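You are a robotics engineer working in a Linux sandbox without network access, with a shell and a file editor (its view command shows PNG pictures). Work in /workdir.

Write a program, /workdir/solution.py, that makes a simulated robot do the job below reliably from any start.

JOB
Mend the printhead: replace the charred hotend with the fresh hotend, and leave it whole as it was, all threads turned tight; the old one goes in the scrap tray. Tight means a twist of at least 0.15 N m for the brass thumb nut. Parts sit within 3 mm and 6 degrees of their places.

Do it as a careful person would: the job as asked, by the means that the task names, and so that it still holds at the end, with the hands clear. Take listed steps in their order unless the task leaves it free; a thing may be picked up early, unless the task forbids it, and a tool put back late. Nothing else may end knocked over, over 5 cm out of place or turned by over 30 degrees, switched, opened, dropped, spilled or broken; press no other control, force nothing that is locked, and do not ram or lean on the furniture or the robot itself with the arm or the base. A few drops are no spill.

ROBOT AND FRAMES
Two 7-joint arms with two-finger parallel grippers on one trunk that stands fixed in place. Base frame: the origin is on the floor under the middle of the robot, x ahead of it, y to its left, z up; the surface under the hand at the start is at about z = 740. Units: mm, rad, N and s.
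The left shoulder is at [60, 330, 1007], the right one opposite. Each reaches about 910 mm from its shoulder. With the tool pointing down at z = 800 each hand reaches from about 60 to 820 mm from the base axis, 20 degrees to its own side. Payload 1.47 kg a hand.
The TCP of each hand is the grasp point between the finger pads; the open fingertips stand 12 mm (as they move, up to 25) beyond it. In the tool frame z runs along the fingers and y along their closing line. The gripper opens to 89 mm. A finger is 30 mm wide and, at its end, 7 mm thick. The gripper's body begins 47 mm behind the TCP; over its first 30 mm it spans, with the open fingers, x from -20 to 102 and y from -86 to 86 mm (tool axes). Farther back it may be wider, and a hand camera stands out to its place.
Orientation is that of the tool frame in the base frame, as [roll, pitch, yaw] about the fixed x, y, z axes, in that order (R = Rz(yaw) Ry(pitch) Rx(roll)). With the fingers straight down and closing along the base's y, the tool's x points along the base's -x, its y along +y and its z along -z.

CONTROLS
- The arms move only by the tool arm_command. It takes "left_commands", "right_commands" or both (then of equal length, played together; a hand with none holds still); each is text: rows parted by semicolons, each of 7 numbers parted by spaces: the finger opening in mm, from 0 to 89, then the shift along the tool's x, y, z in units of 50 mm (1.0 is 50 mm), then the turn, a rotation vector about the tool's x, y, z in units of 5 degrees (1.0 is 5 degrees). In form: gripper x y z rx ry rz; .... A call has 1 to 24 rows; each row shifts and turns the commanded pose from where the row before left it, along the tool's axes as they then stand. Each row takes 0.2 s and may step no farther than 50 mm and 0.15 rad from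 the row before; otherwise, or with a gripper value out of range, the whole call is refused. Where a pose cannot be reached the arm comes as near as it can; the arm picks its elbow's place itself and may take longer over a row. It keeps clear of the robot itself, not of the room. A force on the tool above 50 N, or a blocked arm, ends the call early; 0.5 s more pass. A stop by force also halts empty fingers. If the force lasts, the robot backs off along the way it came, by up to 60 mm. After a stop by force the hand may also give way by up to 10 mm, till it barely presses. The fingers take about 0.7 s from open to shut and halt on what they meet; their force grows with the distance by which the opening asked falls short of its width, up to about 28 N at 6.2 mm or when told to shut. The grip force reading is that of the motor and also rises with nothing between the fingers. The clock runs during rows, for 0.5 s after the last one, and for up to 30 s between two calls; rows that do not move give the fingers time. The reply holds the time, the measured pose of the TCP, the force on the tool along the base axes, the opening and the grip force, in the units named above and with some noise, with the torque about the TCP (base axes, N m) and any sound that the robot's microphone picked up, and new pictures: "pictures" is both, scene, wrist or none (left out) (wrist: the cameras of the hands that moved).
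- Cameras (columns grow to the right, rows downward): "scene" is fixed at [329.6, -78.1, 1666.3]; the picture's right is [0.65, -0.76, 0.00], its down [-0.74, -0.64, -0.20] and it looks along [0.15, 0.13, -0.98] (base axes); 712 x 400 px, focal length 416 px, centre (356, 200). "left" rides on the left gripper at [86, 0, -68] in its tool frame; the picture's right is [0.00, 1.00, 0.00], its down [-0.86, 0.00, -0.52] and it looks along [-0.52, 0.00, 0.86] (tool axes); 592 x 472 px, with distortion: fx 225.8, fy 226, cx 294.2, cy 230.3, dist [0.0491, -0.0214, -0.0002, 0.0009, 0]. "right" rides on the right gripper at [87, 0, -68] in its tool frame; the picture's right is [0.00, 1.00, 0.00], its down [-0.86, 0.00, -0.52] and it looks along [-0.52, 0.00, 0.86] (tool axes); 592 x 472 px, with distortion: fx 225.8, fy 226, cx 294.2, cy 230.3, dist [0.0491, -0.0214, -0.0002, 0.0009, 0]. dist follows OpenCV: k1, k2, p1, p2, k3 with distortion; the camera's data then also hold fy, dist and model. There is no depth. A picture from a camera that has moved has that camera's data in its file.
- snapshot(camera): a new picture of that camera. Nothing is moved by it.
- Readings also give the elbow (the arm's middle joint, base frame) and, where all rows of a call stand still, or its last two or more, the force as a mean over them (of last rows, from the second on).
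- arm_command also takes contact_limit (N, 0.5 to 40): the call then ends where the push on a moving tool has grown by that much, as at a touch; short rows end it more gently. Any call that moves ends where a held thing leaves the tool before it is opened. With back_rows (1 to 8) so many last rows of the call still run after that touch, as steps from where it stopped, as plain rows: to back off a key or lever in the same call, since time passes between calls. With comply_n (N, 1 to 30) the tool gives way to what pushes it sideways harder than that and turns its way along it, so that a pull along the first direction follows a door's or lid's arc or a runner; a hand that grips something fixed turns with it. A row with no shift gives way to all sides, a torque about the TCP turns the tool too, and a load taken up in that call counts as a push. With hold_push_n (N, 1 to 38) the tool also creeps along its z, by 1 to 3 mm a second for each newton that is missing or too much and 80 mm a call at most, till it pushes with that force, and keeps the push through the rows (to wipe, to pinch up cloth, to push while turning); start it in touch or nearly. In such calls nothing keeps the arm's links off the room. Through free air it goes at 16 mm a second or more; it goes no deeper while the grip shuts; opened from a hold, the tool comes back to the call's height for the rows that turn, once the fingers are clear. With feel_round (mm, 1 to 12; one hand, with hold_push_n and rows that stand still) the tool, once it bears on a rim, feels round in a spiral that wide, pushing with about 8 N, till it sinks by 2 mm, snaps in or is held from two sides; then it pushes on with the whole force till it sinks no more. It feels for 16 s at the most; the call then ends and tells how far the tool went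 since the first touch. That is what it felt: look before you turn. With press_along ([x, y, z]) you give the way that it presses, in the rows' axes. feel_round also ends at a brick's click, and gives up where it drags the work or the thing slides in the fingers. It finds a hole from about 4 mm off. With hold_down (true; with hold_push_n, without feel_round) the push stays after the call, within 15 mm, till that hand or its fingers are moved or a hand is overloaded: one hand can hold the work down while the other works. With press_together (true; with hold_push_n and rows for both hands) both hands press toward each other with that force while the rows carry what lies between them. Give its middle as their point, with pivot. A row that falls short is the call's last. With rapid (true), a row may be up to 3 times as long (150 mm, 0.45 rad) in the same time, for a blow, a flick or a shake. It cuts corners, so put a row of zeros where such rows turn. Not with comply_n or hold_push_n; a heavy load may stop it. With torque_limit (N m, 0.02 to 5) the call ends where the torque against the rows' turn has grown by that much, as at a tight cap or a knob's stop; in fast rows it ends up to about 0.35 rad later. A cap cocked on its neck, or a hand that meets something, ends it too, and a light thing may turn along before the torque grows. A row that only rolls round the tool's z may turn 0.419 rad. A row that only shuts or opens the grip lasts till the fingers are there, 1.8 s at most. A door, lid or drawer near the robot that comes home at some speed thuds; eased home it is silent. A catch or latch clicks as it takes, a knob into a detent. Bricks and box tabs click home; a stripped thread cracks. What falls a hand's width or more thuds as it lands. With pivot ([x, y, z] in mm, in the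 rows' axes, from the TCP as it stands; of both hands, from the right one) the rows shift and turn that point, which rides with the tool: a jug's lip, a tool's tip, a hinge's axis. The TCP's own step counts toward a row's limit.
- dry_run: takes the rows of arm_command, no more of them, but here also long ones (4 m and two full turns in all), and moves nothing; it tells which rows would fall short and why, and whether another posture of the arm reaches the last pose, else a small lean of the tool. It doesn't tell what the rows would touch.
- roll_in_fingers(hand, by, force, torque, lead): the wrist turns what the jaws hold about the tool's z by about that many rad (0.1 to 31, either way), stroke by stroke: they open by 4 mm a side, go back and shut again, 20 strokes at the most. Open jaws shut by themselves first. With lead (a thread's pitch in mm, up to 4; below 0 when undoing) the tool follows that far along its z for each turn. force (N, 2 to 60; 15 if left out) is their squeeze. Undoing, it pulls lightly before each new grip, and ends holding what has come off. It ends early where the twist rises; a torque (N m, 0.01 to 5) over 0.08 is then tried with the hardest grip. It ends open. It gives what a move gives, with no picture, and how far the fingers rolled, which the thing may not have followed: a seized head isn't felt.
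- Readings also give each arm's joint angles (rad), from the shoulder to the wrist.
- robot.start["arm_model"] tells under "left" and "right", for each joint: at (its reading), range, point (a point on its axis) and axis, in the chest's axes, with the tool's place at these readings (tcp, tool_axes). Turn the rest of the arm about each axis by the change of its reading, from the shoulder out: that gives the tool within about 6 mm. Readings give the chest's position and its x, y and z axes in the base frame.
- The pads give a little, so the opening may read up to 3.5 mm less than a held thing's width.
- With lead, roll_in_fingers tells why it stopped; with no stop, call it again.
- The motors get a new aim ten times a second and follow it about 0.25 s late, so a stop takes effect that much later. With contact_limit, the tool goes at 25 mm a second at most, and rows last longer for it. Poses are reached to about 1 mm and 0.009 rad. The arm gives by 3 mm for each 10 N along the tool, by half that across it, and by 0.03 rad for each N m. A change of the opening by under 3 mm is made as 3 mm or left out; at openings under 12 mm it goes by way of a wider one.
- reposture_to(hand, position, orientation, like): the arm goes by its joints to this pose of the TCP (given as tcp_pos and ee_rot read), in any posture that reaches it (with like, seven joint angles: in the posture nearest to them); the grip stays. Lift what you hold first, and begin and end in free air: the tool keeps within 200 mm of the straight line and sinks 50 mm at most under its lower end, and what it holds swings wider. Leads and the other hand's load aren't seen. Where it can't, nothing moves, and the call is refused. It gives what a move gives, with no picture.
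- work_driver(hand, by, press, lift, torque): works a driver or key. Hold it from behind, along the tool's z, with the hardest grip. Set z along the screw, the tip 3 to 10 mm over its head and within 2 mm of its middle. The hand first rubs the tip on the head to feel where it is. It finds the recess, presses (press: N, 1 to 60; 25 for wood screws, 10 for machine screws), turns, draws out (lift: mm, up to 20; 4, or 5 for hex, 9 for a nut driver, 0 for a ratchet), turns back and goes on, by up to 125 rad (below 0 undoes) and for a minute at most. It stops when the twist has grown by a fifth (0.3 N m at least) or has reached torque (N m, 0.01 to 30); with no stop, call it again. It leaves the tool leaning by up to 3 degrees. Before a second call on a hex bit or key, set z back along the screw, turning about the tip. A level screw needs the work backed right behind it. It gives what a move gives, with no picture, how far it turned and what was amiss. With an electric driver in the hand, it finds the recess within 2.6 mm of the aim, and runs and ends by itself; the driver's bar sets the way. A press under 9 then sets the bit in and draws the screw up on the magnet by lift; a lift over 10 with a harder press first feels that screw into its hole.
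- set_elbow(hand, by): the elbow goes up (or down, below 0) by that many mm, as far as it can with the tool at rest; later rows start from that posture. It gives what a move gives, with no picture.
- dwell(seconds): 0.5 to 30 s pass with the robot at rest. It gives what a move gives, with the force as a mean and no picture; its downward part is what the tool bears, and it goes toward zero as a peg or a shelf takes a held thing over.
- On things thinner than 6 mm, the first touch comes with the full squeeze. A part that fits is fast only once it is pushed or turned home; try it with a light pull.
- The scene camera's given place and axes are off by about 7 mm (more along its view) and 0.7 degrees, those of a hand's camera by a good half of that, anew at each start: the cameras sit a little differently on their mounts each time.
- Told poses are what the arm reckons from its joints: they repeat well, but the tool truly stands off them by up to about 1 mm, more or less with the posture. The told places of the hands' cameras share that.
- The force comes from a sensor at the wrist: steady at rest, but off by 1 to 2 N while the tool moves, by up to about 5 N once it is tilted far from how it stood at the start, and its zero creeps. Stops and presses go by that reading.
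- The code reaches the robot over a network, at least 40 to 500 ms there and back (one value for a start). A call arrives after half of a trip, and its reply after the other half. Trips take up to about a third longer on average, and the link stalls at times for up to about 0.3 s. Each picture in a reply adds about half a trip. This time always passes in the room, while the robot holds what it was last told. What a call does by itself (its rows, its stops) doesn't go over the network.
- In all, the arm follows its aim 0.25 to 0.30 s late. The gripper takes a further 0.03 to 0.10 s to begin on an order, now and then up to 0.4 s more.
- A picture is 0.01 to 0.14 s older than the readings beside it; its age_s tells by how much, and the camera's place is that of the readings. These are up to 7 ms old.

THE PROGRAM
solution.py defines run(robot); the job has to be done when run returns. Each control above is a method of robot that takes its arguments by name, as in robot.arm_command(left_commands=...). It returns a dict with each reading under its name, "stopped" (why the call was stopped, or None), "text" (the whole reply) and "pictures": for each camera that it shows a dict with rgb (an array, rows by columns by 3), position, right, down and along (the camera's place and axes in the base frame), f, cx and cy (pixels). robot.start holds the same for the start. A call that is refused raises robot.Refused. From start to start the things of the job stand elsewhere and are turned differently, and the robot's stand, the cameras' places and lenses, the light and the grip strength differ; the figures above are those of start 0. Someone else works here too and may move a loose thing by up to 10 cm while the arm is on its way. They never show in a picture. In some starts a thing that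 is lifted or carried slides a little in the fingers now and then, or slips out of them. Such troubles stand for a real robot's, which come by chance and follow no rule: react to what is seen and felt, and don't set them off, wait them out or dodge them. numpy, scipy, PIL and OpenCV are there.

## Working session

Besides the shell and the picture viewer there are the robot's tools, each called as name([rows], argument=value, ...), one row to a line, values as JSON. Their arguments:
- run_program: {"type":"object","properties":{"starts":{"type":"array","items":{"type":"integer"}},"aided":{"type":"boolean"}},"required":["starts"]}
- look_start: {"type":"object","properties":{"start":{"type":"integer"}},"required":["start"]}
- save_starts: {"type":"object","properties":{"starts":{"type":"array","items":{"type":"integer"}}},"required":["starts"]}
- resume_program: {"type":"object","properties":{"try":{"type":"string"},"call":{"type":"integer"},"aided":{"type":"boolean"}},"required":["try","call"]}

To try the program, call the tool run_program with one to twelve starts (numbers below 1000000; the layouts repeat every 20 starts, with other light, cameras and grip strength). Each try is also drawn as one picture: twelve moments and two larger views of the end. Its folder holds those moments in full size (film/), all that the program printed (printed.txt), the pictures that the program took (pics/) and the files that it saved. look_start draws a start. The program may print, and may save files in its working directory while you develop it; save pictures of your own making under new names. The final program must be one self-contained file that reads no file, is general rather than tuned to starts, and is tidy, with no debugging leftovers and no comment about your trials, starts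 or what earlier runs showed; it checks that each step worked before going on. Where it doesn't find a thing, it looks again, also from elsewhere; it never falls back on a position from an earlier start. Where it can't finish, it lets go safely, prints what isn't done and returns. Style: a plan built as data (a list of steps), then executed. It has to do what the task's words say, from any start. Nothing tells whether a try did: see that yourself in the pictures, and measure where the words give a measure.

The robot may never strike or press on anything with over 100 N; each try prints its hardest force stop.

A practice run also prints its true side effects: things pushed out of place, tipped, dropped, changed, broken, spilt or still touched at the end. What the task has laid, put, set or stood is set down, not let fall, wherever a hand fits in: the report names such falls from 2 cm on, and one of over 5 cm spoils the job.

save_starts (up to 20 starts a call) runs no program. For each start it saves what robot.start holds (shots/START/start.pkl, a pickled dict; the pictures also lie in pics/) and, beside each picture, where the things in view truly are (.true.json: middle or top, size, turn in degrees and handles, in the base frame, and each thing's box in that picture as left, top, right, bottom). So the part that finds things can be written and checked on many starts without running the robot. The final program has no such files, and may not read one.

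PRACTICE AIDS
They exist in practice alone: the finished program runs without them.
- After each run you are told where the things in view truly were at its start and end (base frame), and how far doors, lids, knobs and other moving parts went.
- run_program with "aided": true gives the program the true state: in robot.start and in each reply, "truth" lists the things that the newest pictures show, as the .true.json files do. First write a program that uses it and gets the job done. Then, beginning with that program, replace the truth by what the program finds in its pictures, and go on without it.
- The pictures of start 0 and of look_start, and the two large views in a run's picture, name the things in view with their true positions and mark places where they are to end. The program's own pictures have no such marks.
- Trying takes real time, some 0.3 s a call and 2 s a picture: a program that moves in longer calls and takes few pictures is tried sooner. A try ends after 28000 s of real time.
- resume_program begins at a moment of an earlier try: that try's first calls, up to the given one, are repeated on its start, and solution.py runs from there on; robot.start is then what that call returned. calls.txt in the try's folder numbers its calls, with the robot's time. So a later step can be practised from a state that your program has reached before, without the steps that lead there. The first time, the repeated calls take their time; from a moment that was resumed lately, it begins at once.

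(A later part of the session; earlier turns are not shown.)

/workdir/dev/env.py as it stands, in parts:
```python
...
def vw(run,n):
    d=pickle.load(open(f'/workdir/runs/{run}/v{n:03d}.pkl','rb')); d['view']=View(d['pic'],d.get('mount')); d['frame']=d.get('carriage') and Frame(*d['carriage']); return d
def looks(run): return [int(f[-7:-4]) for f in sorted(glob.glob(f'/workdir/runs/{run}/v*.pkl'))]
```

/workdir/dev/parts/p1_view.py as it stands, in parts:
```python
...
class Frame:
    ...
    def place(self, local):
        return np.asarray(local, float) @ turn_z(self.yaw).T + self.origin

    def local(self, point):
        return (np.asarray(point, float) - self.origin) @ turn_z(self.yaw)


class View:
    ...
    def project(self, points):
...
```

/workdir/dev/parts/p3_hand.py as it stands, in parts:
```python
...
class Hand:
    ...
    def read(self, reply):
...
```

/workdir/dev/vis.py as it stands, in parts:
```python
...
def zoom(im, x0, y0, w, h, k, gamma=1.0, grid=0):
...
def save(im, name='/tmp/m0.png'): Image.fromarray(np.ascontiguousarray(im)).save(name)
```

```bash
cd /workdir/dev; cat parts/p3_hand.py parts/p4_steps.py parts/p5_plan.py; cat hooks.py build.py env.py
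```

```text
# ---------------------------------------------------------------------------
# Moving a hand
# ---------------------------------------------------------------------------

UP = np.array([0.0, 0.0, 1.0])
OPEN = 89.0
WRIST_LIMIT = 2.85                   # how far the last joint is used, either way
FAST_ROLL = 0.415                    # per row


class Trouble(Exception):
    """Something went otherwise than the step needs."""


def pointing_down(yaw):
    """Tool axes with the fingers down; the camera then looks along the level direction `yaw`."""
    return turn_z(yaw) @ np.diag([-1.0, 1.0, -1.0])


class Hand:
    """One arm with its fingers pointing down.  Every move starts from the measured pose."""

    def __init__(self, robot, side):
        self.robot, self.side = robot, side
        self.sign = 1.0 if side == "left" else -1.0
        self.partner = None          # the other hand
        self.jaws = OPEN             # opening asked
        self.load = None             # the part in the fingers
        self.mount = np.zeros(6)     # correction of the camera's told place
        self.carriage = None         # the carriage's frame as this hand sees it
        self.yaw, self.wrist = 0.0, robot.start[f"{side}_joint angles"][6]
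        self.read(robot.start)
        self.camera = (robot.start["pictures"][side]["position"] - self.position) @ self.axes

    def read(self, reply):
        def reading(name):
            return np.array(reply[f"{self.side}_{name}"], float)

        self.position, self.opening = reading("tcp_pos"), float(reading("opening"))
        self.axes = Rot.from_euler("xyz", reading("ee_rot")).as_matrix()
        self.force, self.twist = reading("contact_force"), reading("ft_torque")[2]
        wrist = reading("joint angles")[6]
        expected = self.yaw + self.sign * (wrist - self.wrist)
        self.yaw = expected + wrap(np.arctan2(-self.axes[1, 0], -self.axes[0, 0]) - expected)
        self.wrist = wrist

    def look(self):
        """A picture at rest, its place reckoned from the tool's, so that seeing and moving agree."""
        reply = self.robot.arm_command(**{f"{self.side}_commands": self.row()}, pictures="wrist")
        self.read(reply)
        self.check_load()
        return View(dict(reply["pictures"][self.side], position=self.position + self.axes @ self.camera), self.mount)

    def check_load(self):
        if self.load and self.jaws == 0.0 and self.opening < 8.0:
            part, self.load = self.load, None
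            part.place = self.position.copy()
            raise Trouble(f"the {part.name} slipped out of the fingers")

    def yaw_range(self):
        """The least and the greatest yaw that the wrist allows about here."""
        middle = self.yaw - self.sign * self.wrist
        return middle - WRIST_LIMIT, middle + WRIST_LIMIT

    def facing(self, yaw, period=2 * np.pi):
        """The yaw like `yaw`, give or take whole periods, that suits the wrist best."""
        low, high = self.yaw_range()
        middle = (low + high) / 2
        return float(np.clip(middle + wrap(yaw - middle, period), low, high))

    def row(self, shift=(0.0, 0.0, 0.0), turn=(0.0, 0.0, 0.0)):
        return " ".join(f"{value:.5f}" for value in (self.jaws, *np.divide(shift, 50.0), *np.degrees(turn) / 5.0))

    def roll_rows(self, yaw_change, step=FAST_ROLL):
        count = int(np.ceil(abs(yaw_change) / step))
        return [self.row(turn=(0.0, 0.0, -yaw_change / count)) for _ in range(count)]

    def shift_rows(self, shift, step):
        count = max(1, int(np.ceil(np.linalg.norm(shift) / step)))
        return [self.row(self.axes.T @ shift / count)] * count

    def play(self, rows, **guards):
        """Play rows; True if one of the guards ended them."""
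        for first in range(0, len(rows), 24):
            reply = self.robot.arm_command(**{f"{self.side}_commands": "; ".join(rows[first:first + 24])}, **guards)
            self.read(reply)
            stopped = reply["stopped"] or ""
            self.check_load()
            if "out of reach" in reply["text"]:
                raise Trouble(f"a pose is out of the {self.side} arm's reach")
            if stopped and (not guards or "passed its limit" in stopped):
                raise Trouble(f"the {self.side} hand was stopped: {stopped}")
            if stopped:
                return True
        return False

    def move(self, target, yaw=None, step=40.0, **guards):
        """Turn to `yaw`, then go straight to `target`."""
        yaw = self.yaw if yaw is None else yaw
        rows, axes = [], self.axes
        if abs(yaw - self.yaw) > 0.25:
            rows, axes = self.roll_rows(yaw - self.yaw), axes @ turn_z(self.yaw - yaw)
        shift = np.asarray(target, float) - self.position
        turn = Rot.from_matrix(axes.T @ pointing_down(yaw)).as_rotvec()
        count = int(np.ceil(max(np.linalg.norm(shift) / step, np.linalg.norm(turn) / 0.14, 1.0)))
        for _ in range(count):
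            rows.append(self.row(axes.T @ shift / count, turn / count))
            axes = axes @ Rot.from_rotvec(turn / count).as_matrix()
        return self.play(rows, **guards)

    def line_up(self, target, yaw):
        """Come onto `target` from just above.  Half of each miss is corrected: the rest is scatter."""
        self.move(target + 7.5 * UP, yaw, step=25.0)
        for height in (5.0, 2.5, 0.0):
            self.move(at_height((target + self.position) / 2, target[2] + height), (yaw + self.yaw) / 2)

    def rise(self, z, step=20.0):
        if z > self.position[2]:
            self.play(self.shift_rows(UP * (z - self.position[2]), step))

    def feel_down(self, z, limit=3.0, step=2.0):
        """Go straight down to the height z; True if something is touched on the way."""
        return self.play(self.shift_rows(UP * (z - self.position[2]), step), contact_limit=limit)

    def set_jaws(self, opening):
        self.jaws = opening
        self.play([self.row()])
# ---------------------------------------------------------------------------
# Parts and grips
# ---------------------------------------------------------------------------

Grip = namedtuple("Grip", "width opening above")   # above: TCP over the part's underside (hotend: its axis)
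NUT_GRIP = Grip(NUT_WIDTH, 36.0, 28.0)
CLAMP_GRIP = Grip(CLAMP_LENGTH, 80.0, 23.0)
HEATER_GRIP = Grip(2 * HEATER_RADIUS, 27.0, 18.0)
SINK_GRIP = Grip(2 * SINK_RADIUS, 33.0, 16.0)
HEATER_GRIP_X = -28.0                # where the TCP is on the hotend
FINGER_REACH = 24.6                  # fingertips beyond the TCP, nearly shut
CARRY = 90.0                         # TCP over the board: any held part clears the studs
TIGHT = 0.24                         # N m, well over the 0.15 that counts as tight
THREAD_LENGTH = 6.0


class Part:
    def __init__(self, name, stud=0.0, fitted=True):
        self.name, self.stud, self.fitted = name, stud, fitted
        self.place = None            # where it was last seen or left


def grasp(hand, part, point, yaw, grip):
    """Come down on `point` from above and shut; False if the fingers meet something on the way."""
    hand.jaws = grip.opening
    hand.line_up(point + 18.0 * UP, yaw)
    if hand.feel_down(point[2], step=4.0):
        hand.rise(point[2] + 30.0)
        return False
    hand.set_jaws(0.0)
    if not -3.5 < hand.opening - grip.width < 2.0:
        hand.set_jaws(grip.opening)
        raise Trouble(f"the fingers did not get the {part.name}")
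    hand.load = part
    return True


def release(hand, opening):
    hand.load.place, hand.load = hand.position.copy(), None
    hand.set_jaws(opening)


def carry(hand, point, yaw=None):
    height = hand.carriage.origin[2] + CARRY
    hand.rise(height, step=10.0)
    hand.move(at_height(point, height), yaw, step=25.0)


def set_down(hand, point, yaw, opening):
    """Carry the held part over `point`, lower it till it stands, and let go."""
    carry(hand, point, yaw)
    if hand.feel_down(point[2] + 6.0, step=5.0) and hand.position[2] > point[2] + 9.0:
        raise Trouble(f"something is in the way of the {hand.load.name}")
    if hand.position[2] > point[2] + 4.0 and not hand.feel_down(point[2] - 6.0):
        raise Trouble(f"the {hand.load.name} found nothing to stand on")
    release(hand, opening)
    hand.rise(hand.carriage.origin[2] + CARRY)


def hover(hand, point, yaw, height, beyond=20.0):
    """Go over `point`, with the fingers `beyond` it and so out of the camera's way."""
    hand.rise(hand.carriage.origin[2] + CARRY)
    hand.move(at_height(point, hand.carriage.origin[2] + height) + turn_z(yaw) @ [beyond, 0.0, 0.0], yaw)


def view_from(hand, point, yaw, height, beyond=20.0):
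    hover(hand, point, yaw, height, beyond)
    return hand.look()


def insert(hand, point, yaw, entry, offsets):
    """Lower the held part to `point`; where it catches `entry` mm above, try again a little aside."""
    for offset in offsets:
        hand.line_up(point + turn_z(yaw) @ [*offset, entry + 2.0], yaw)
        touched = hand.feel_down(point[2] - 4.0, step=1.5)
        note("insert", hand.load.name, offset, touched, (hand.position - point) @ turn_z(yaw))  #DEV
        if touched and hand.position[2] < point[2] + 2.5:
            return
        hand.rise(point[2] + entry + 4.0)
    raise Trouble(f"the {hand.load.name} does not go into its place")


def update_carriage(hand):
    """Look at the carriage from where the hand is: it has some play in its frame."""
    view = hand.look()
    fit = fit_carriage([view], hand.carriage, hand.mount)
    if fit is None:
        raise Trouble("the carriage does not show where it was")
    hand.carriage = fit[0]
    return view


def behind(hand):
    """The yaw at which the camera is over the motor and looks at the studs."""
    return hand.facing(hand.carriage.yaw + np.pi)


def parking_place(hand, wish, size):
    hand.jaws = OPEN
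    frame = hand.carriage
    view = view_from(hand, frame.place([-30.0, wish[1] / 2, 0.0]), hand.facing(frame.yaw + hand.sign * 0.2), 170.0, 0.0)
    spot = free_spot(view, frame.place([*wish, 0.0]), size, frame.yaw)
    if spot is None:
        raise Trouble("there is no free place on the board")
    return spot


# ---------------------------------------------------------------------------
# Steps
# ---------------------------------------------------------------------------

def stand_aside(hand, _=None):
    hand.rise(BOARD_HEIGHT + 170.0, step=40.0)
    hand.move([400.0, hand.sign * 360.0, 1020.0], hand.facing(hand.sign * np.pi / 2))


def carriage_guesses(hand, nut):
    """Where the carriage may be: by what is known, then by looks from more and more places."""
    if hand.partner.carriage:
        yield hand.partner.carriage.origin
    yield from guess_carriages(hand.look(), BOARD_HEIGHT)[:2]
    yield from guess_carriages(View(hand.robot.snapshot(camera="scene")["pictures"]["scene"]), BOARD_HEIGHT)[:2]
    for x, y in ((520.0, 0.0), (600.0, hand.sign * 150.0), (400.0, 0.0)):
        hand.move([x, y, 1020.0], hand.facing(hand.sign * 0.2))
        yield from guess_carriages(hand.look(), BOARD_HEIGHT)[:2]


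def survey(hand, nut):
    """Find the carriage, learn how this hand's camera sits, and feel the carriage's height."""
    hand.jaws = OPEN
    hand.rise(BOARD_HEIGHT + 170.0)
    for guess in carriage_guesses(hand, nut):
        hand.move(guess + [15.0, 0.0, 170.0], hand.facing(hand.sign * 0.2))
        frame = search_carriage(hand.look(), guess)
        if frame:
            break
    else:
        raise Trouble("the carriage is not to be seen")
    views = []
    for yaw in hand.sign * (0.2 + np.arange(4) * np.pi / 2):
        hand.move(frame.place([15.0, 0.0, 102.0]) + turn_z(yaw) @ [25.0, 0.0, 0.0], yaw)
        views.append(hand.look())
    fit = fit_carriage(views, frame, np.zeros(6), calibrate=True, with_nuts=True)
    if fit is None:
        raise Trouble("the pictures of the carriage do not agree")
    frame, hand.jaws = fit[0], 15.0
    top = frame.place([0.0, nut.stud, NUT_TOP + FINGER_REACH])
    hand.move(top + 24.0 * UP, hand.facing(frame.yaw, np.pi))
    if not hand.feel_down(top[2] - 14.0):
        raise Trouble(f"the {nut.name} was not felt")
    frame.origin[2] += hand.position[2] - top[2]
    hand.rise(frame.origin[2] + CARRY + 5.0)
    hand.carriage, hand.mount = fit_carriage(views, frame, fit[1], calibrate=True, with_nuts=True) or fit


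def comes_free(hand):
    """Pull lightly on the held nut; True if it follows."""
    height = hand.position[2]
    hand.play(hand.shift_rows(3.5 * UP, 3.5) + [hand.row()])
    return hand.position[2] - height > 2.0


def regrip_nut(hand, point, yaw):
    """Open, turn the wrist back round the nut, centre on it and shut again."""
    hand.jaws = NUT_GRIP.opening
    hand.play([hand.row()] + hand.roll_rows(yaw - hand.yaw))
    hand.move(hand.position + (point - hand.position) * [0.5, 0.5, 1.0])
    hand.set_jaws(0.0)
    if abs(hand.opening - NUT_WIDTH) > 3.0:
        raise Trouble("the fingers are not on the nut")


def remove_nut(hand, nut):
    spot = parking_place(hand, (-100.0, 115.0 + nut.stud * 1.1), (40.0, 56.0))
    hover(hand, hand.carriage.origin, behind(hand), 105.0)
    update_carriage(hand)
    point = hand.carriage.place([0.0, nut.stud, NUT_SEAT + NUT_GRIP.above])
    hand.jaws = NUT_GRIP.opening
    hand.move(point + 30.0 * UP)
    low, high = hand.yaw_range()
    if not grasp(hand, nut, point, low, NUT_GRIP):
        raise Trouble(f"the fingers do not get round the {nut.name}")
    risen = 0.0
    while True:
        hand.play(hand.roll_rows(high - low))
        risen += PITCH * (high - low) / (2 * np.pi)
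        if risen > THREAD_LENGTH - 0.5 and comes_free(hand):
            break
        if risen > THREAD_LENGTH + 4.0:
            raise Trouble(f"the {nut.name} does not come off")
        regrip_nut(hand, point + min(risen, THREAD_LENGTH) * UP, low)
    nut.fitted = False
    set_down(hand, spot + NUT_GRIP.above * UP, hand.facing(hand.carriage.yaw, np.pi), NUT_GRIP.opening)


def remove_clamp(hand, clamp):
    spot = parking_place(hand, (-100.0, 0.0), (36.0, 110.0))
    hover(hand, hand.carriage.origin, behind(hand), 105.0)
    update_carriage(hand)
    if not grasp(hand, clamp, hand.carriage.place([0.0, 0.0, SEAT_Z + CLAMP_GRIP.above]), behind(hand), CLAMP_GRIP):
        raise Trouble("the fingers do not get round the clamp")
    clamp.fitted = False
    set_down(hand, spot + CLAMP_GRIP.above * UP, behind(hand), CLAMP_GRIP.opening)


def scrap_hotend(hand, hotend):
    hand.jaws = OPEN
    board = hand.carriage.origin[2]
    tray = find_tray(view_from(hand, hand.carriage.place([0.0, 110.0, 0.0]), behind(hand), 190.0, 0.0), board)
    if tray is None:
        raise Trouble("the scrap tray is not to be seen")
    hover(hand, hand.carriage.origin, behind(hand), 105.0)
    update_carriage(hand)
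    point = hand.carriage.place([SEAT_X + HEATER_GRIP_X, 0.0, SEAT_Z + HEATER_GRIP.above])
    if not grasp(hand, hotend, point, behind(hand), HEATER_GRIP):
        raise Trouble("the fingers do not get round the charred hotend")
< truncated lines 344-364 >
...nd.facing(pose[3] + np.pi), CARRY, 60.0), pose[:3], 130.0, z, fresh)
        if score < 0.4:
            break
        if np.linalg.norm(seen[:3] - pose[:3]) < 1.5:
            return seen
        pose = seen
    raise Trouble(f"the {hotend.name} does not stay in sight")


def fit_fresh_hotend(hand, hotend):
    pose = locate_hotend(hand, hotend, True)
    lying = Frame(pose[:3], pose[3])
    yaw = hand.facing(lying.yaw + np.pi)
    if abs(wrap(yaw - lying.yaw - np.pi)) > 0.1 or not grasp(hand, hotend, lying.place([HEATER_GRIP_X, 0.0, HEATER_GRIP.above]), yaw, HEATER_GRIP):
        spot = parking_place(hand, (-60.0, -200.0), (70.0, 110.0))
        hover(hand, lying.origin, hand.facing(lying.yaw, np.pi), CARRY, 0.0)
        if not grasp(hand, hotend, lying.place([8.0, 0.0, SINK_GRIP.above]), hand.yaw, SINK_GRIP):
            raise Trouble("no room")
        set_down(hand, spot + (SINK_RADIUS + SINK_GRIP.above) * UP, hand.facing(hand.carriage.yaw + np.pi / 2, np.pi), SINK_GRIP.opening)
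        raise Trouble("moved")
    carry(hand, hand.carriage.place([-25.0, 0.0, 0.0]), behind(hand))
    view = update_carriage(hand)
    expected = hand.position + turn_z(hand.yaw) @ [HEATER_GRIP_X, 0.0, -HEATER_GRIP.above]
    pose, score = fit_hotend(view, [*expected, hand.yaw + np.pi, 0.0], True)
    free, free_score = fit_hotend(view, pose, True, lying=False)
    note("held hotend", (pose[:3] - expected) @ turn_z(hand.yaw), np.degrees(wrap(pose[3] - hand.yaw - np.pi)), score, (free[:3] - expected) @ turn_z(hand.yaw), np.degrees(free[4]), free_score)  #DEV
    held = Frame(pose[:3], pose[3])
    yaw = hand.yaw + wrap(hand.carriage.yaw - held.yaw)
    point = hand.carriage.place(held.local(hand.position) + [SEAT_X, 0.0, SEAT_Z])
    hand.move(at_height(point, hand.position[2]))
    insert(hand, point, yaw, 7.0, [(x, 0.0) for x in (0.0, 0.0, 0.7, -0.7, 1.4, -1.4, 2.2, -2.2)])
    release(hand, HEATER_GRIP.opening)
    hand.rise(hand.carriage.origin[2] + CARRY)
    view = hand.look()
    pose, score = fit_hotend(view, [*hand.carriage.place([SEAT_X, 0.0, SEAT_Z]), hand.carriage.yaw, 0.0], True)
    note("seated hotend", hand.carriage.local(pose[:3]), np.degrees(wrap(pose[3] - hand.carriage.yaw)), score)  #DEV
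    note("hotend top", feel_top(hand, [0.0, 0.0, SEAT_Z + SINK_RADIUS]))  #DEV
    hotend.fitted = True


def feel_top(hand, local):
    """Touch a place on the carriage with the fingertips; returns by how much it stands too high."""
    point = hand.carriage.place(local) + FINGER_REACH * UP
    hand.jaws = 6.0
    hand.move(at_height(point, hand.carriage.origin[2] + CARRY), behind(hand))
    hand.feel_down(point[2] + 8.0, step=5.0) or hand.feel_down(point[2] - 4.0)
    excess = hand.position[2] - point[2]
    hand.rise(hand.carriage.origin[2] + CARRY)
    return excess


ROUND_ABOUT = [(0.0, 0.0), (0.0, 0.0)] + [tuple(place[:2]) for radius in (0.9, 1.8) for place in ring(np.zeros(3), radius, 4)]


def fit_clamp(hand, clamp):
    hand.jaws = OPEN
    top = hand.carriage.origin[2] + CLAMP_HEIGHT
    lying = find_clamp(view_from(hand, clamp.place, behind(hand), CARRY), clamp.place, 120.0, top)
    if lying is None:
        raise Trouble("the clamp is not to be seen")
    if not grasp(hand, clamp, lying.place([0.0, 0.0, CLAMP_GRIP.above - CLAMP_HEIGHT]), hand.facing(lying.yaw, np.pi), CLAMP_GRIP):
        raise Trouble("the fingers do not get round the clamp")
    below = hand.position[2] - top
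    carry(hand, hand.carriage.origin, behind(hand))
    view = update_carriage(hand)
    held = clamp_by_holes(view, Frame(hand.position - below * UP, hand.yaw), 5.0)
    if held is None:
        raise Trouble("the clamp sits askew in the fingers")
    note("held clamp", held.local(hand.position), np.degrees(wrap(held.yaw - hand.yaw)))  #DEV
    turn = wrap(hand.carriage.yaw - held.yaw, np.pi)
    point = hand.carriage.place([0.0, 0.0, NUT_SEAT]) + turn_z(turn) @ (hand.position - held.origin)
    insert(hand, point, hand.yaw + turn, STUD_TOP - SEAT_Z + 1.0, ROUND_ABOUT)
    release(hand, CLAMP_GRIP.opening)
    hand.rise(hand.carriage.origin[2] + CARRY)
    note("clamp top", feel_top(hand, [0.0, 0.0, NUT_SEAT]))  #DEV
    clamp.fitted = True


def fit_nut(hand, nut):
    hand.jaws = OPEN
    top = hand.carriage.origin[2] + NUT_HEIGHT
    hole = find_nut(view_from(hand, nut.place, behind(hand), CARRY), nut.place, 120.0, top)
    if hole is None:
        raise Trouble(f"the {nut.name} is not to be seen")
    if not grasp(hand, nut, hole + (NUT_GRIP.above - NUT_HEIGHT) * UP, behind(hand), NUT_GRIP):
        raise Trouble(f"the fingers do not get round the {nut.name}")
    below = hand.position[2] - top
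    carry(hand, hand.carriage.place([0.0, nut.stud, 0.0]), behind(hand))
    view = update_carriage(hand)
    hole, score = find_spot(view, hand.position - below * UP, NUT_HOLE, 3.0, 6.0, redness)
    note("held nut", (hole - hand.position) @ turn_z(hand.yaw), score)  #DEV
    point = hand.carriage.place([0.0, nut.stud, NUT_TOP + THREAD_LENGTH]) + hand.position - hole
    insert(hand, point, hand.yaw, STUD_TOP - NUT_SEAT - THREAD_LENGTH + 1.0, ROUND_ABOUT)
    release(hand, NUT_GRIP.opening)
    nut.fitted = True


def tighten_nut(hand, nut):
    point = hand.carriage.place([0.0, nut.stud, NUT_SEAT + THREAD_LENGTH + NUT_GRIP.above])
    low, high = hand.yaw_range()
    sunk = 0.0
    while sunk < THREAD_LENGTH + 3.0:
        regrip_nut(hand, point - min(sunk, THREAD_LENGTH) * UP, high)
        idle = hand.twist
        fast = sunk < THREAD_LENGTH - 1.2
        hand.play(hand.shift_rows(-1.2 * UP, 2.0))
        if hand.play(hand.roll_rows(low - high, FAST_ROLL if fast else 0.14), torque_limit=0.08):
            break
        sunk += PITCH * (high - low) / (2 * np.pi)
    note("seated after", sunk * 2 * np.pi + high - hand.yaw, hand.twist - idle)  #DEV
    for _ in range(12):
        if abs(hand.twist - idle) > TIGHT:
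            break
        hand.play(hand.roll_rows(-0.04) + [hand.row()])
    hand.set_jaws(NUT_GRIP.opening)
    hand.rise(hand.carriage.origin[2] + CARRY)
# ---------------------------------------------------------------------------
# The plan
# ---------------------------------------------------------------------------

Step = namedtuple("Step", "title action hand part")


def build_plan(robot):
    left, right = Hand(robot, "left"), Hand(robot, "right")
    left.partner, right.partner = right, left
    left_nut, right_nut = Part("left thumb nut", STUD_Y), Part("right thumb nut", -STUD_Y)
    clamp, charred, fresh = Part("clamp"), Part("charred hotend"), Part("fresh hotend", fitted=False)
    return [
        Step("clear the left hand", stand_aside, left, None),
        Step("find the printhead with the right hand", survey, right, right_nut),
        Step("take off the right thumb nut", remove_nut, right, right_nut),
        Step("clear the right hand", stand_aside, right, None),
        Step("find the printhead with the left hand", survey, left, left_nut),
        Step("take off the left thumb nut", remove_nut, left, left_nut),
        Step("take off the clamp", remove_clamp, left, clamp),
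        Step("lay the charred hotend in the scrap tray", scrap_hotend, left, charred),
        Step("clear the left hand", stand_aside, left, None),
        Step("seat the fresh hotend", fit_fresh_hotend, right, fresh),
        Step("put the clamp back", fit_clamp, right, clamp),
        Step("put the right thumb nut on its stud", fit_nut, right, right_nut),
        Step("tighten the right thumb nut", tighten_nut, right, right_nut),
        Step("clear the right hand", stand_aside, right, None),
        Step("put the left thumb nut on its stud", fit_nut, left, left_nut),
        Step("tighten the left thumb nut", tighten_nut, left, left_nut),
        Step("clear the left hand", stand_aside, left, None),
    ]


def run(robot):
    plan = build_plan(robot)
    plan = dev_start(robot, plan)  #DEV
    for number, step in enumerate(plan):
        for attempt in range(3):
            dev_step(step)  #DEV
            try:
                step.action(step.hand, step.part)
                break
            except Trouble as trouble:
                print(f"{step.title}: {trouble}")
                note("TROUBLE", trouble)  #DEV
                if step.hand.load or step.action is not fit_fresh_hotend:
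                    return
        else:
            return
    print("done")
# ---- dev hooks ----
import pickle, base64, time
np.set_printoptions(precision=2, suppress=True, linewidth=200)
DEV = dict(log=None, calls=0, t=0.0, pics=0, plan=None, truth=None)
RESUME = None
def note(*a):
    if DEV['log'] is None: DEV['log'] = open('log.txt', 'w')
    print('#', *[round(x, 3) if isinstance(x, float) else x for x in a], file=DEV['log'], flush=True)
SHORT = {'brass thumb nut': 'nut', 'hotend clamp': 'clamp', 'fresh hotend': 'fresh', 'charred hotend': 'char', 'scrap tray': 'tray', 'printhead carriage': 'car'}
def truths(rep): return ' '.join(f"{SHORT[x['name']]}{[int(v) for v in x['centre']]}y{x['yaw']:.0f}t{x['tilt']}".replace(' ', '') for x in rep.get('truth') or [] if x['name'] in SHORT)
class Spy:
    def __init__(s, robot): s.r, s.start, s.Refused = robot, robot.start, robot.Refused
    def __getattr__(s, name):
        def call(**kw):
            rep = getattr(s.r, name)(**kw); DEV['calls'] += 1; DEV['rep'] = rep
            if name == 'snapshot':
                note(DEV['calls'], 'look', kw['camera'], truths(rep)); return rep
            h = 'left' if 'left_commands' in kw or kw.get('hand') == 'left' else 'right'
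            rows = kw.get(h + '_commands', '').split(';')
            extra = [l[:130] for l in rep['text'].split('\n') if not l.startswith(('left_', 'right_', 'chest', 't:', 'right joints', 'left joints', 'stops so far'))]
            extra = ['TOUCH' if 'as much as was asked' in l and 'force' in l else l for l in extra]
            R = Rot.from_euler('xyz', rep[h + '_ee_rot']).as_matrix(); DEV['t'] = rep['t']
            if 'pictures' in kw:
                note(DEV['calls'], 'look', h[0], rep[h + '_tcp_pos'], truths(rep)); return rep
            print(DEV['calls'], '%.1f' % rep['t'], h[0], len(rows), 'g%s' % rows[0].split('.')[0].strip(), rep[h + '_tcp_pos'], 'y%.1f' % np.degrees(np.arctan2(-R[1, 0], -R[0, 0])), 'j%.2f' % rep[h + '_joint angles'][6],
                  'F', rep[h + '_contact_force'], 'T', rep[h + '_ft_torque'][2], 'o', rep[h + '_opening'], *[f'{k}={v}' for k, v in kw.items() if 'commands' not in k], *extra, file=DEV['log'], flush=True)
            return rep
        return call
_look = Hand.look
def _spy_look(h):
    v = _look(h)
    pic = dict(v.picture); pic['rgb'] = np.asarray(pic['rgb'], np.uint8)
    pickle.dump(dict(pic=pic, told=DEV['rep']['pictures'][h.side]['position'], truth=DEV['rep'].get('truth'), mount=h.mount, carriage=h.carriage and (h.carriage.origin, h.carriage.yaw), tcp=h.position, yaw=h.yaw, axes=h.axes, side=h.side, load=h.load and h.load.name), open('v%03d.pkl' % DEV['calls'], 'wb'))
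    return v
Hand.look = _spy_look
def dev_state(plan):
    hands = {s.hand.side: dict(mount=s.hand.mount.tolist(), carriage=s.hand.carriage and (s.hand.carriage.origin.tolist(), s.hand.carriage.yaw), yaw=float(s.hand.yaw), wrist=float(s.hand.wrist), jaws=float(s.hand.jaws)) for s in plan}
    parts = {s.part.name: {k: (v.tolist() if isinstance(v, np.ndarray) else v) for k, v in vars(s.part).items()} for s in plan if s.part}
    return dict(hands=hands, parts=parts)
def dev_start(robot, plan):
    note('start'); DEV['plan'] = plan
    spy = Spy(robot)
    for s in plan: s.hand.robot = spy
    if RESUME:
        DEV['calls'] = RESUME['calls']
        for s in plan:
            d = RESUME['hands'][s.hand.side]
            s.hand.mount, s.hand.carriage, s.hand.yaw, s.hand.wrist, s.hand.jaws = np.array(d['mount']), d['carriage'] and Frame(*d['carriage']), d['yaw'], d['wrist'], d['jaws']
            if s.part: vars(s.part).update({k: (np.array(v) if isinstance(v, list) else v) for k, v in RESUME['parts'][s.part.name].items()})
        return plan[RESUME['index']:RESUME.get('stop')]
    return plan
def dev_step(step):
    index = [s is step for s in DEV['plan']].index(True)
    note('STEP', index, step.title, 'after call', DEV['calls'], 't', DEV['t'])
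    with open('states.txt', 'a') as f: print(repr(dict(dev_state(DEV['plan']), index=index, calls=DEV['calls'])), file=f)
"""build.py [final] | [resume RUNDIR INDEX [STOP]] | [extra=FILE]"""
import sys, glob, re
HEAD = '''"""Mend the printhead: swap the charred hotend for the fresh one and close the printhead again."""

from collections import namedtuple

import cv2
import numpy as np
from scipy import ndimage
from scipy.optimize import least_squares
from scipy.spatial.transform import Rotation as Rot
'''
args = [a for a in sys.argv[1:] if not a.startswith('extra=')]
src = '\n\n'.join([HEAD] + [open(f).read() for f in sorted(glob.glob('/workdir/dev/parts/p*.py'))])
if args[:1] == ['final']:
    src = ''.join(l for l in src.splitlines(True) if '#DEV' not in l)
else:
    src += '\n\n' + open('/workdir/dev/hooks.py').read()
    if args[:1] == ['resume']:
        st = [s for s in map(eval, open(f'/workdir/runs/{args[1]}/states.txt')) if s['index'] == int(args[2])][0]
        if len(args) > 3: st['stop'] = int(args[3])
        src += f'\nRESUME = {st!r}\n'; print('resume at call', st['calls'])
    for a in sys.argv[1:]:
        if a.startswith('extra='): src += '\n' + open(a[6:]).read()
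open('/workdir/solution.py', 'w').write(src); compile(src, 'solution.py', 'exec'); print(len(src.splitlines()), 'lines')
import sys, glob, pickle, json, time, numpy as np, cv2
from scipy.spatial.transform import Rotation as Rot
from scipy.optimize import least_squares, minimize
from scipy import ndimage
from PIL import Image
sys.path.insert(0, '/workdir/dev')
from vis import zoom, save
for _f in sorted(glob.glob('/workdir/dev/parts/p[012]*.py')): exec(open(_f).read())
np.set_printoptions(precision=2, suppress=True, linewidth=180)
S12 = [1, 3, 5, 6, 7, 8, 9, 10, 11, 15, 16, 17]
def rep(s, n, run='006'): return pickle.load(open(f'/workdir/runs/{run}_start{s}/{n}.pkl', 'rb'))
def pic(s, n, run='006'): return list(rep(s, n, run)['pictures'].values())[0]
def car(s): return pickle.load(open(f'/workdir/runs/006_start{s}/c.pkl', 'rb'))
def pics(run):
    return sorted(glob.glob(f'/workdir/runs/{run}/pics/*.png'))
def loadpic(f):
    d=json.load(open(f[:-4]+'.json')); d['rgb']=np.array(Image.open(f).convert('RGB')); return d
def state(run,index=-1):
    L=[eval(l) for l in open(f'/workdir/runs/{run}/states.txt')]
    return L[-1] if index==-1 else [s for s in L if s['index']==index][0]
def vw(run,n):
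    d=pickle.load(open(f'/workdir/runs/{run}/v{n:03d}.pkl','rb')); d['view']=View(d['pic'],d.get('mount')); d['frame']=d.get('carriage') and Frame(*d['carriage']); return d
def looks(run): return [int(f[-7:-4]) for f in sorted(glob.glob(f'/workdir/runs/{run}/v*.pkl'))]
```

```bash
cd /workdir/dev; sed -n 205,245p parts/p4_steps.py; ls /workdir /workdir/runs; nproc; free -g
```

```text
def scrap_hotend(hand, hotend):
    hand.jaws = OPEN
    board = hand.carriage.origin[2]
    tray = find_tray(view_from(hand, hand.carriage.place([0.0, 110.0, 0.0]), behind(hand), 190.0, 0.0), board)
    if tray is None:
        raise Trouble("the scrap tray is not to be seen")
    hover(hand, hand.carriage.origin, behind(hand), 105.0)
    update_carriage(hand)
    point = hand.carriage.place([SEAT_X + HEATER_GRIP_X, 0.0, SEAT_Z + HEATER_GRIP.above])
    if not grasp(hand, hotend, point, behind(hand), HEATER_GRIP):
        raise Trouble("the fingers do not get round the charred hotend")
    hotend.fitted = False
    yaw = hand.facing(tray.yaw, np.pi)
    point = tray.origin + turn_z(yaw) @ [-HEATER_GRIP_X - 5.0, 0.0, TRAY_FLOOR + SINK_RADIUS + HEATER_GRIP.above]
    set_down(hand, point, yaw, HEATER_GRIP.opening)


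def locate_hotend(hand, hotend, fresh):
    """The pose of a hotend that lies on the board, seen from near and twice alike."""
    frame = hand.carriage
    z, hand.jaws = frame.origin[2] + SINK_RADIUS, OPEN
    stands = [frame.place([-20.0, y, 0.0]) for y in (-170.0, -60.0, -260.0, 80.0)]
    pose = None
    for stand in ([] if hotend.place is None else [hotend.place]) + stands:
        pose, score = find_hotend(view_from(hand, stand, hand.facing(frame.yaw + hand.sign * 0.2), 150.0), stand, 200.0, z, fresh)
        if score > 0.4:
            break
    else:
        raise Trouble(f"the {hotend.name} is not to be seen")
    for _ in range(8):
        hotend.place = pose[:3]
        seen, score = find_hotend(view_from(hand, pose[:3], hand.facing(pose[3] + np.pi), CARRY, 60.0), pose[:3], 130.0, z, fresh)
        if score < 0.4:
            break
        if np.linalg.norm(seen[:3] - pose[:3]) < 1.5:
            return seen
        pose = seen
    raise Trouble(f"the {hotend.name} does not stay in sight")


/workdir:
dev
pics
runs
shots
solution.py
start0

/workdir/runs:
002_start0
003_start0
004_start0
005_start0
005_start6
006_start1
006_start10
006_start11
006_start15
006_start16
006_start17
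006_start3
006_start5
006_start6
006_start7
006_start8
006_start9
007_start0
007_start12
007_start14
007_start2
007_start4
008_start0
008_start12
009_start0
009_start1
009_start14
009_start15
009_start2
009_start3
010_start15
010_start8
2
               total        used        free      shared  buff/cache   available
Mem:               3           0           3           0           0           3
Swap:              0           0           0
```

View /workdir/start0/pics/000_scene.png

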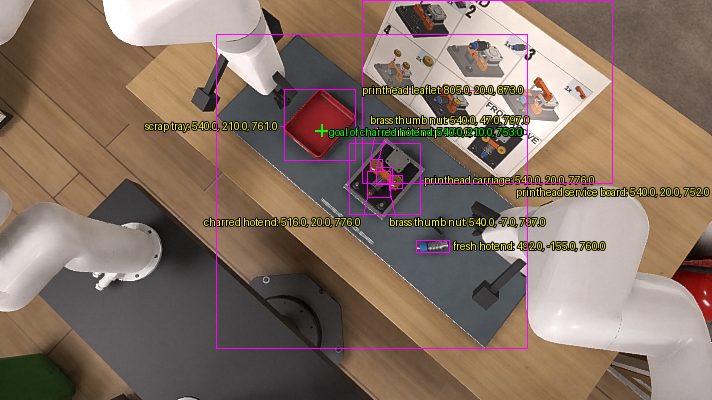

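```bash
cd /workdir/runs; for d in 006_start1 007_* 008_* 009_*; do if [ -f $d/log.txt ] && grep -q "left the tool" $d/log.txt; then echo "== $d"; grep -n -B5 -A2 "left the tool" $d/log.txt | cut -c1-260; fi; done; cat 009_start0/printed.txt | tail -5; ls 009_start0 | head -20
```

```text
== 009_start0
119-112 224.3 l 15 g36 [539.6, 46.9, 823.0] y-43.2 j-2.66 F [0.6, 0.1, 0.1] T -0.01 o 35.9
120-113 225.4 l 1 g0 [539.8, 46.6, 824.5] y-43.2 j-2.66 F [0.8, -0.5, 0.2] T -0.03 o 24.4
121-114 228.9 l 14 g0 [539.8, 46.3, 824.8] y-76.3 j2.79 F [0.1, -0.4, 2.8] T -0.01 o 24.4
122-115 230.1 l 2 g0 [539.9, 47.0, 827.0] y-76.6 j2.78 F [0.8, 0.0, -0.4] T -0.02 o 24.4
123-116 231.2 l 2 g0 [540.0, 47.4, 839.4] y-76.6 j2.77 F [0.6, 0.1, -0.8] T -0.02 o 24.4
124:117 233.5 l 12 g0 [491.6, 100.8, 839.4] y-179.9 j1.12 F [0.6, 0.2, -0.3] T 0.0 o 0.0 stopped in row 9 (left hand): the held thing left the tool; the commanded pose is now the measured one
125-# TROUBLE the left thumb nut slipped out of the fingers
== 009_start1
237-215 368.2 r 1 g36 [386.4, 102.4, 800.9] y179.8 j1.57 F [-0.6, -0.3, 0.7] T 0.01 o 36.1
238-216 369.1 r 1 g36 [387.2, 103.4, 797.8] y179.8 j1.58 F [-0.5, -0.1, 0.8] T 0.0 o 36.1
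239-217 370.1 r 1 g36 [387.1, 103.2, 795.7] y-179.8 j1.57 F [-0.7, -0.6, 0.0] T 0.0 o 36.1
240-218 371.9 r 5 g36 [386.6, 103.2, 778.2] y-179.9 j1.60 F [-0.5, 0.0, 0.7] T 0.0 o 36.1 contact_limit=3.0
241-219 373.0 r 1 g0 [386.7, 103.1, 778.1] y-179.9 j1.60 F [-0.8, 0.0, 0.8] T 0.01 o 24.8
242:220 374.3 r 7 g0 [386.1, 103.5, 814.2] y-179.9 j1.58 F [-0.8, 0.0, 0.4] T 0.01 o 0.0 stopped in row 5 (right hand): the held thing left the tool; the commanded pose is now the measured one
243-# TROUBLE the right thumb nut slipped out of the fingers
== 009_start3
150-141 251.2 l 1 g27 [437.2, -79.1, 813.9] y-179.9 j0.25 F [-0.1, -0.4, 0.1] T 0.0 o 26.8
151-142 252.0 l 1 g27 [437.3, -79.4, 812.0] y179.6 j0.23 F [-0.1, -0.2, 0.3] T 0.0 o 26.8
152-143 253.6 l 5 g27 [436.9, -79.3, 793.7] y179.6 j0.22 F [-0.2, -0.3, 0.3] T 0.0 o 26.8 contact_limit=3.0
153-144 254.8 l 1 g0 [437.0, -79.3, 793.8] y179.6 j0.22 F [-0.2, -0.3, 0.4] T 0.0 o 15.1
154-145 256.5 l 5 g0 [437.1, -78.8, 838.7] y179.6 j0.25 F [-0.1, -0.5, -0.2] T 0.0 o 15.1
155:146 258.6 l 8 g0 [466.6, 103.8, 837.8] y179.8 j-0.13 F [0.1, -1.1, -0.1] T 0.01 o 0.0 stopped in row 8 (left hand): the held thing left the tool; the commanded pose is now the measured one
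156-# TROUBLE the charred hotend slipped out of the fingers
take off the left thumb nut: the left thumb nut slipped out of the fingers
calls.txt
film
film.png
log.txt
pics
printed.txt
solution.py
states.txt
v002.pkl
v004.pkl
v006.pkl
v008.pkl
v010.pkl
v012.pkl
v017.pkl
v019.pkl
v067.pkl
v069.pkl
v071.pkl
v073.pkl
```

```bash
cd /workdir/dev; cat vis.py; cat > /tmp/a.py <<'E'
exec(open('/workdir/dev/env.py').read())
run='009_start2'
print(looks(run))
ims=[]
for n in (6,8,10,12):
    d=vw(run,n); ims.append(d['pic']['rgb'])
im=np.vstack([np.hstack(ims[:2]),np.hstack(ims[2:])])
Image.fromarray(im).save('/tmp/m0.png')
E
python3 /tmp/a.py
```

```text
import numpy as np, cv2, pickle
from PIL import Image
from scipy.spatial.transform import Rotation as Rot
from scipy.optimize import least_squares
def load(path, cam='right'):
    r = pickle.load(open(path, 'rb'))
    return r['pictures'][cam]
def axes(c): return np.array([c['right'], c['down'], c['along']], float).T
def project(c, P, m=np.zeros(6)):
    A = axes(c); q = (np.atleast_2d(P) - c['position']) @ A - m[:3]
    q = q @ Rot.from_rotvec(m[3:]).as_matrix()
    x, y = q[:, 0] / q[:, 2], q[:, 1] / q[:, 2]
    k1, k2, p1, p2, k3 = c.get('dist', np.zeros(5)); r2 = x * x + y * y
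    g = 1 + k1 * r2 + k2 * r2 ** 2 + k3 * r2 ** 3
    return np.c_[c['f'] * (x * g + 2 * p1 * x * y + p2 * (r2 + 2 * x * x)) + c['cx'], c.get('fy', c['f']) * (y * g + p1 * (r2 + 2 * y * y) + 2 * p2 * x * y) + c['cy']]
def zoom(im, x0, y0, w, h, k, gamma=1.0, grid=0):
    o = cv2.resize(np.ascontiguousarray(im[y0:y0 + h, x0:x0 + w]), None, fx=k, fy=k, interpolation=cv2.INTER_CUBIC)
    o = (255 * (o / 255.) ** gamma).astype(np.uint8)
    if grid:
        for x in range(-(-x0 // grid) * grid, x0 + w, grid):
            X = int((x - x0 + .5) * k); cv2.line(o, (X, 0), (X, 8), (255, 255, 0)); cv2.putText(o, str(x), (X - 10, 20), 0, .35, (255, 255, 0))
        for y in range(-(-y0 // grid) * grid, y0 + h, grid):
            Y = int((y - y0 + .5) * k); cv2.line(o, (0, Y), (8, Y), (255, 255, 0)); cv2.putText(o, str(y), (10, Y + 4), 0, .35, (255, 255, 0))
    return o
def save(im, name='/tmp/m0.png'): Image.fromarray(np.ascontiguousarray(im)).save(name)
[2, 4, 6, 8, 10, 12, 17, 19, 62, 64, 66, 68, 70, 75, 77, 118, 120, 135, 137, 153, 155, 165, 167, 176, 185, 192, 201, 226, 235, 295, 304]
```

View /tmp/m0.png

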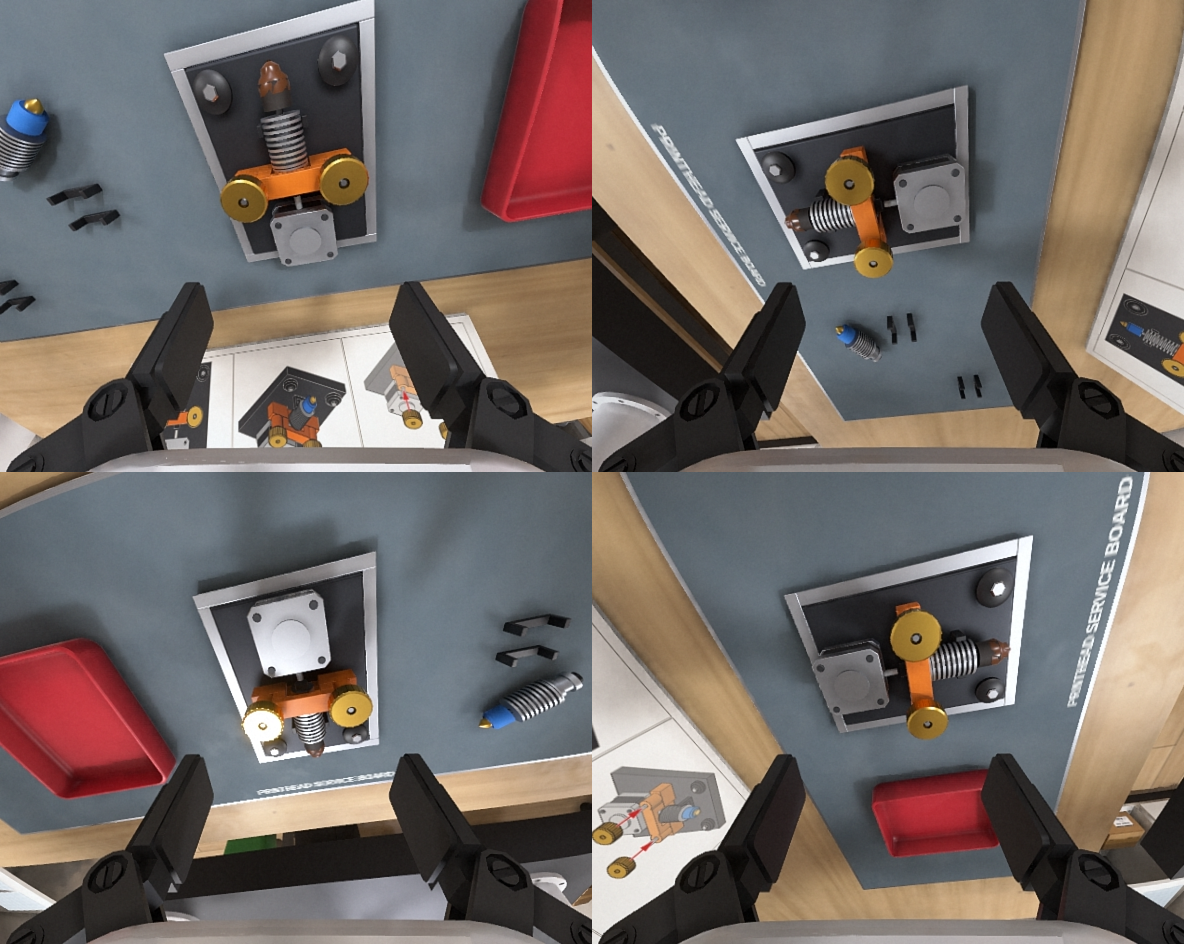

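```bash
cd /workdir/dev; cat > /tmp/a.py <<'E'
exec(open('/workdir/dev/env.py').read())
run='009_start2'
ims=[]
for n,box in ((6,(150,0,240,280)),(8,(130,70,270,220)),(135,None),(153,None),(155,None),(167,None)):
    d=vw(run,n); v=d['view']; 
    fr=vw(run,17)['frame']
    c=v.project(fr.place([0,0,20.])).astype(int)
    x0=int(np.clip(c[0]-130,0,592-260)); y0=int(np.clip(c[1]-130,0,472-260))
    ims.append(zoom(d['pic']['rgb'],x0,y0,260,260,2,0.7))
    print(n,d['side'],fr.local(d['tcp']),np.degrees(d['yaw']))
save(np.vstack([np.hstack(ims[:3]),np.hstack(ims[3:])]))
E
python3 /tmp/a.py
```

```text
Traceback (most recent call last):
  File "/tmp/a.py", line 10, in <module>
    print(n,d['side'],fr.local(d['tcp']),np.degrees(d['yaw']))
            ~^^^^^^^^
KeyError: 'side'
```

View /tmp/m0.png

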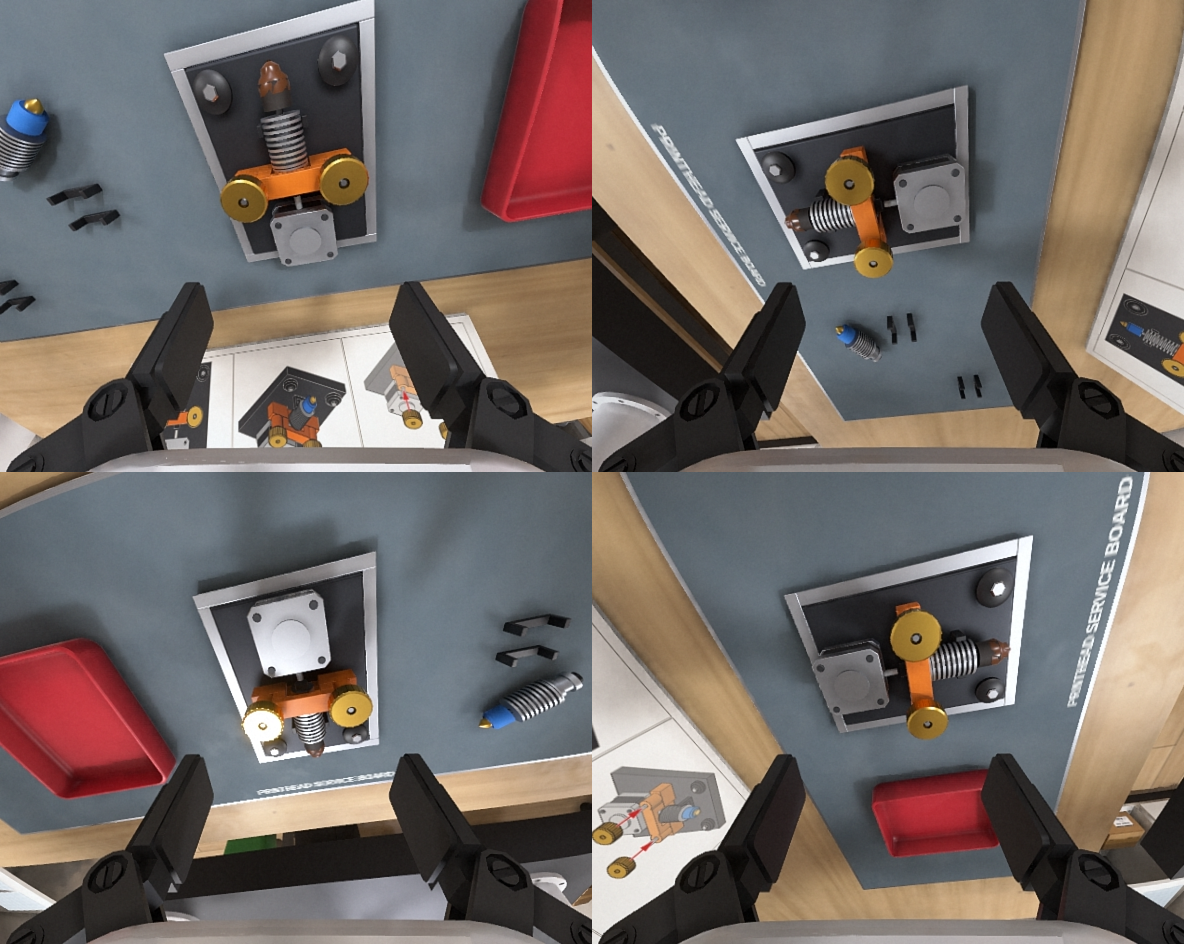

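```bash
cd /workdir/dev; sed -i "s/d\['side'\],//" /tmp/a.py; python3 /tmp/a.py
```

```text
6 [ 41.68  -3.51 101.8 ] -11.37852089299872
8 [ 11.74 -21.54 102.6 ] -101.50478206707723
135 [ -1.06 111.19 191.  ] 180.2864788975654
153 [  -0.61 -174.11  149.8 ] -370.2899010822502
155 [ -81.18 -117.03   89.6 ] -241.47837141753735
167 [ -90.92 -176.2    90.  ] -247.32254092787176
```

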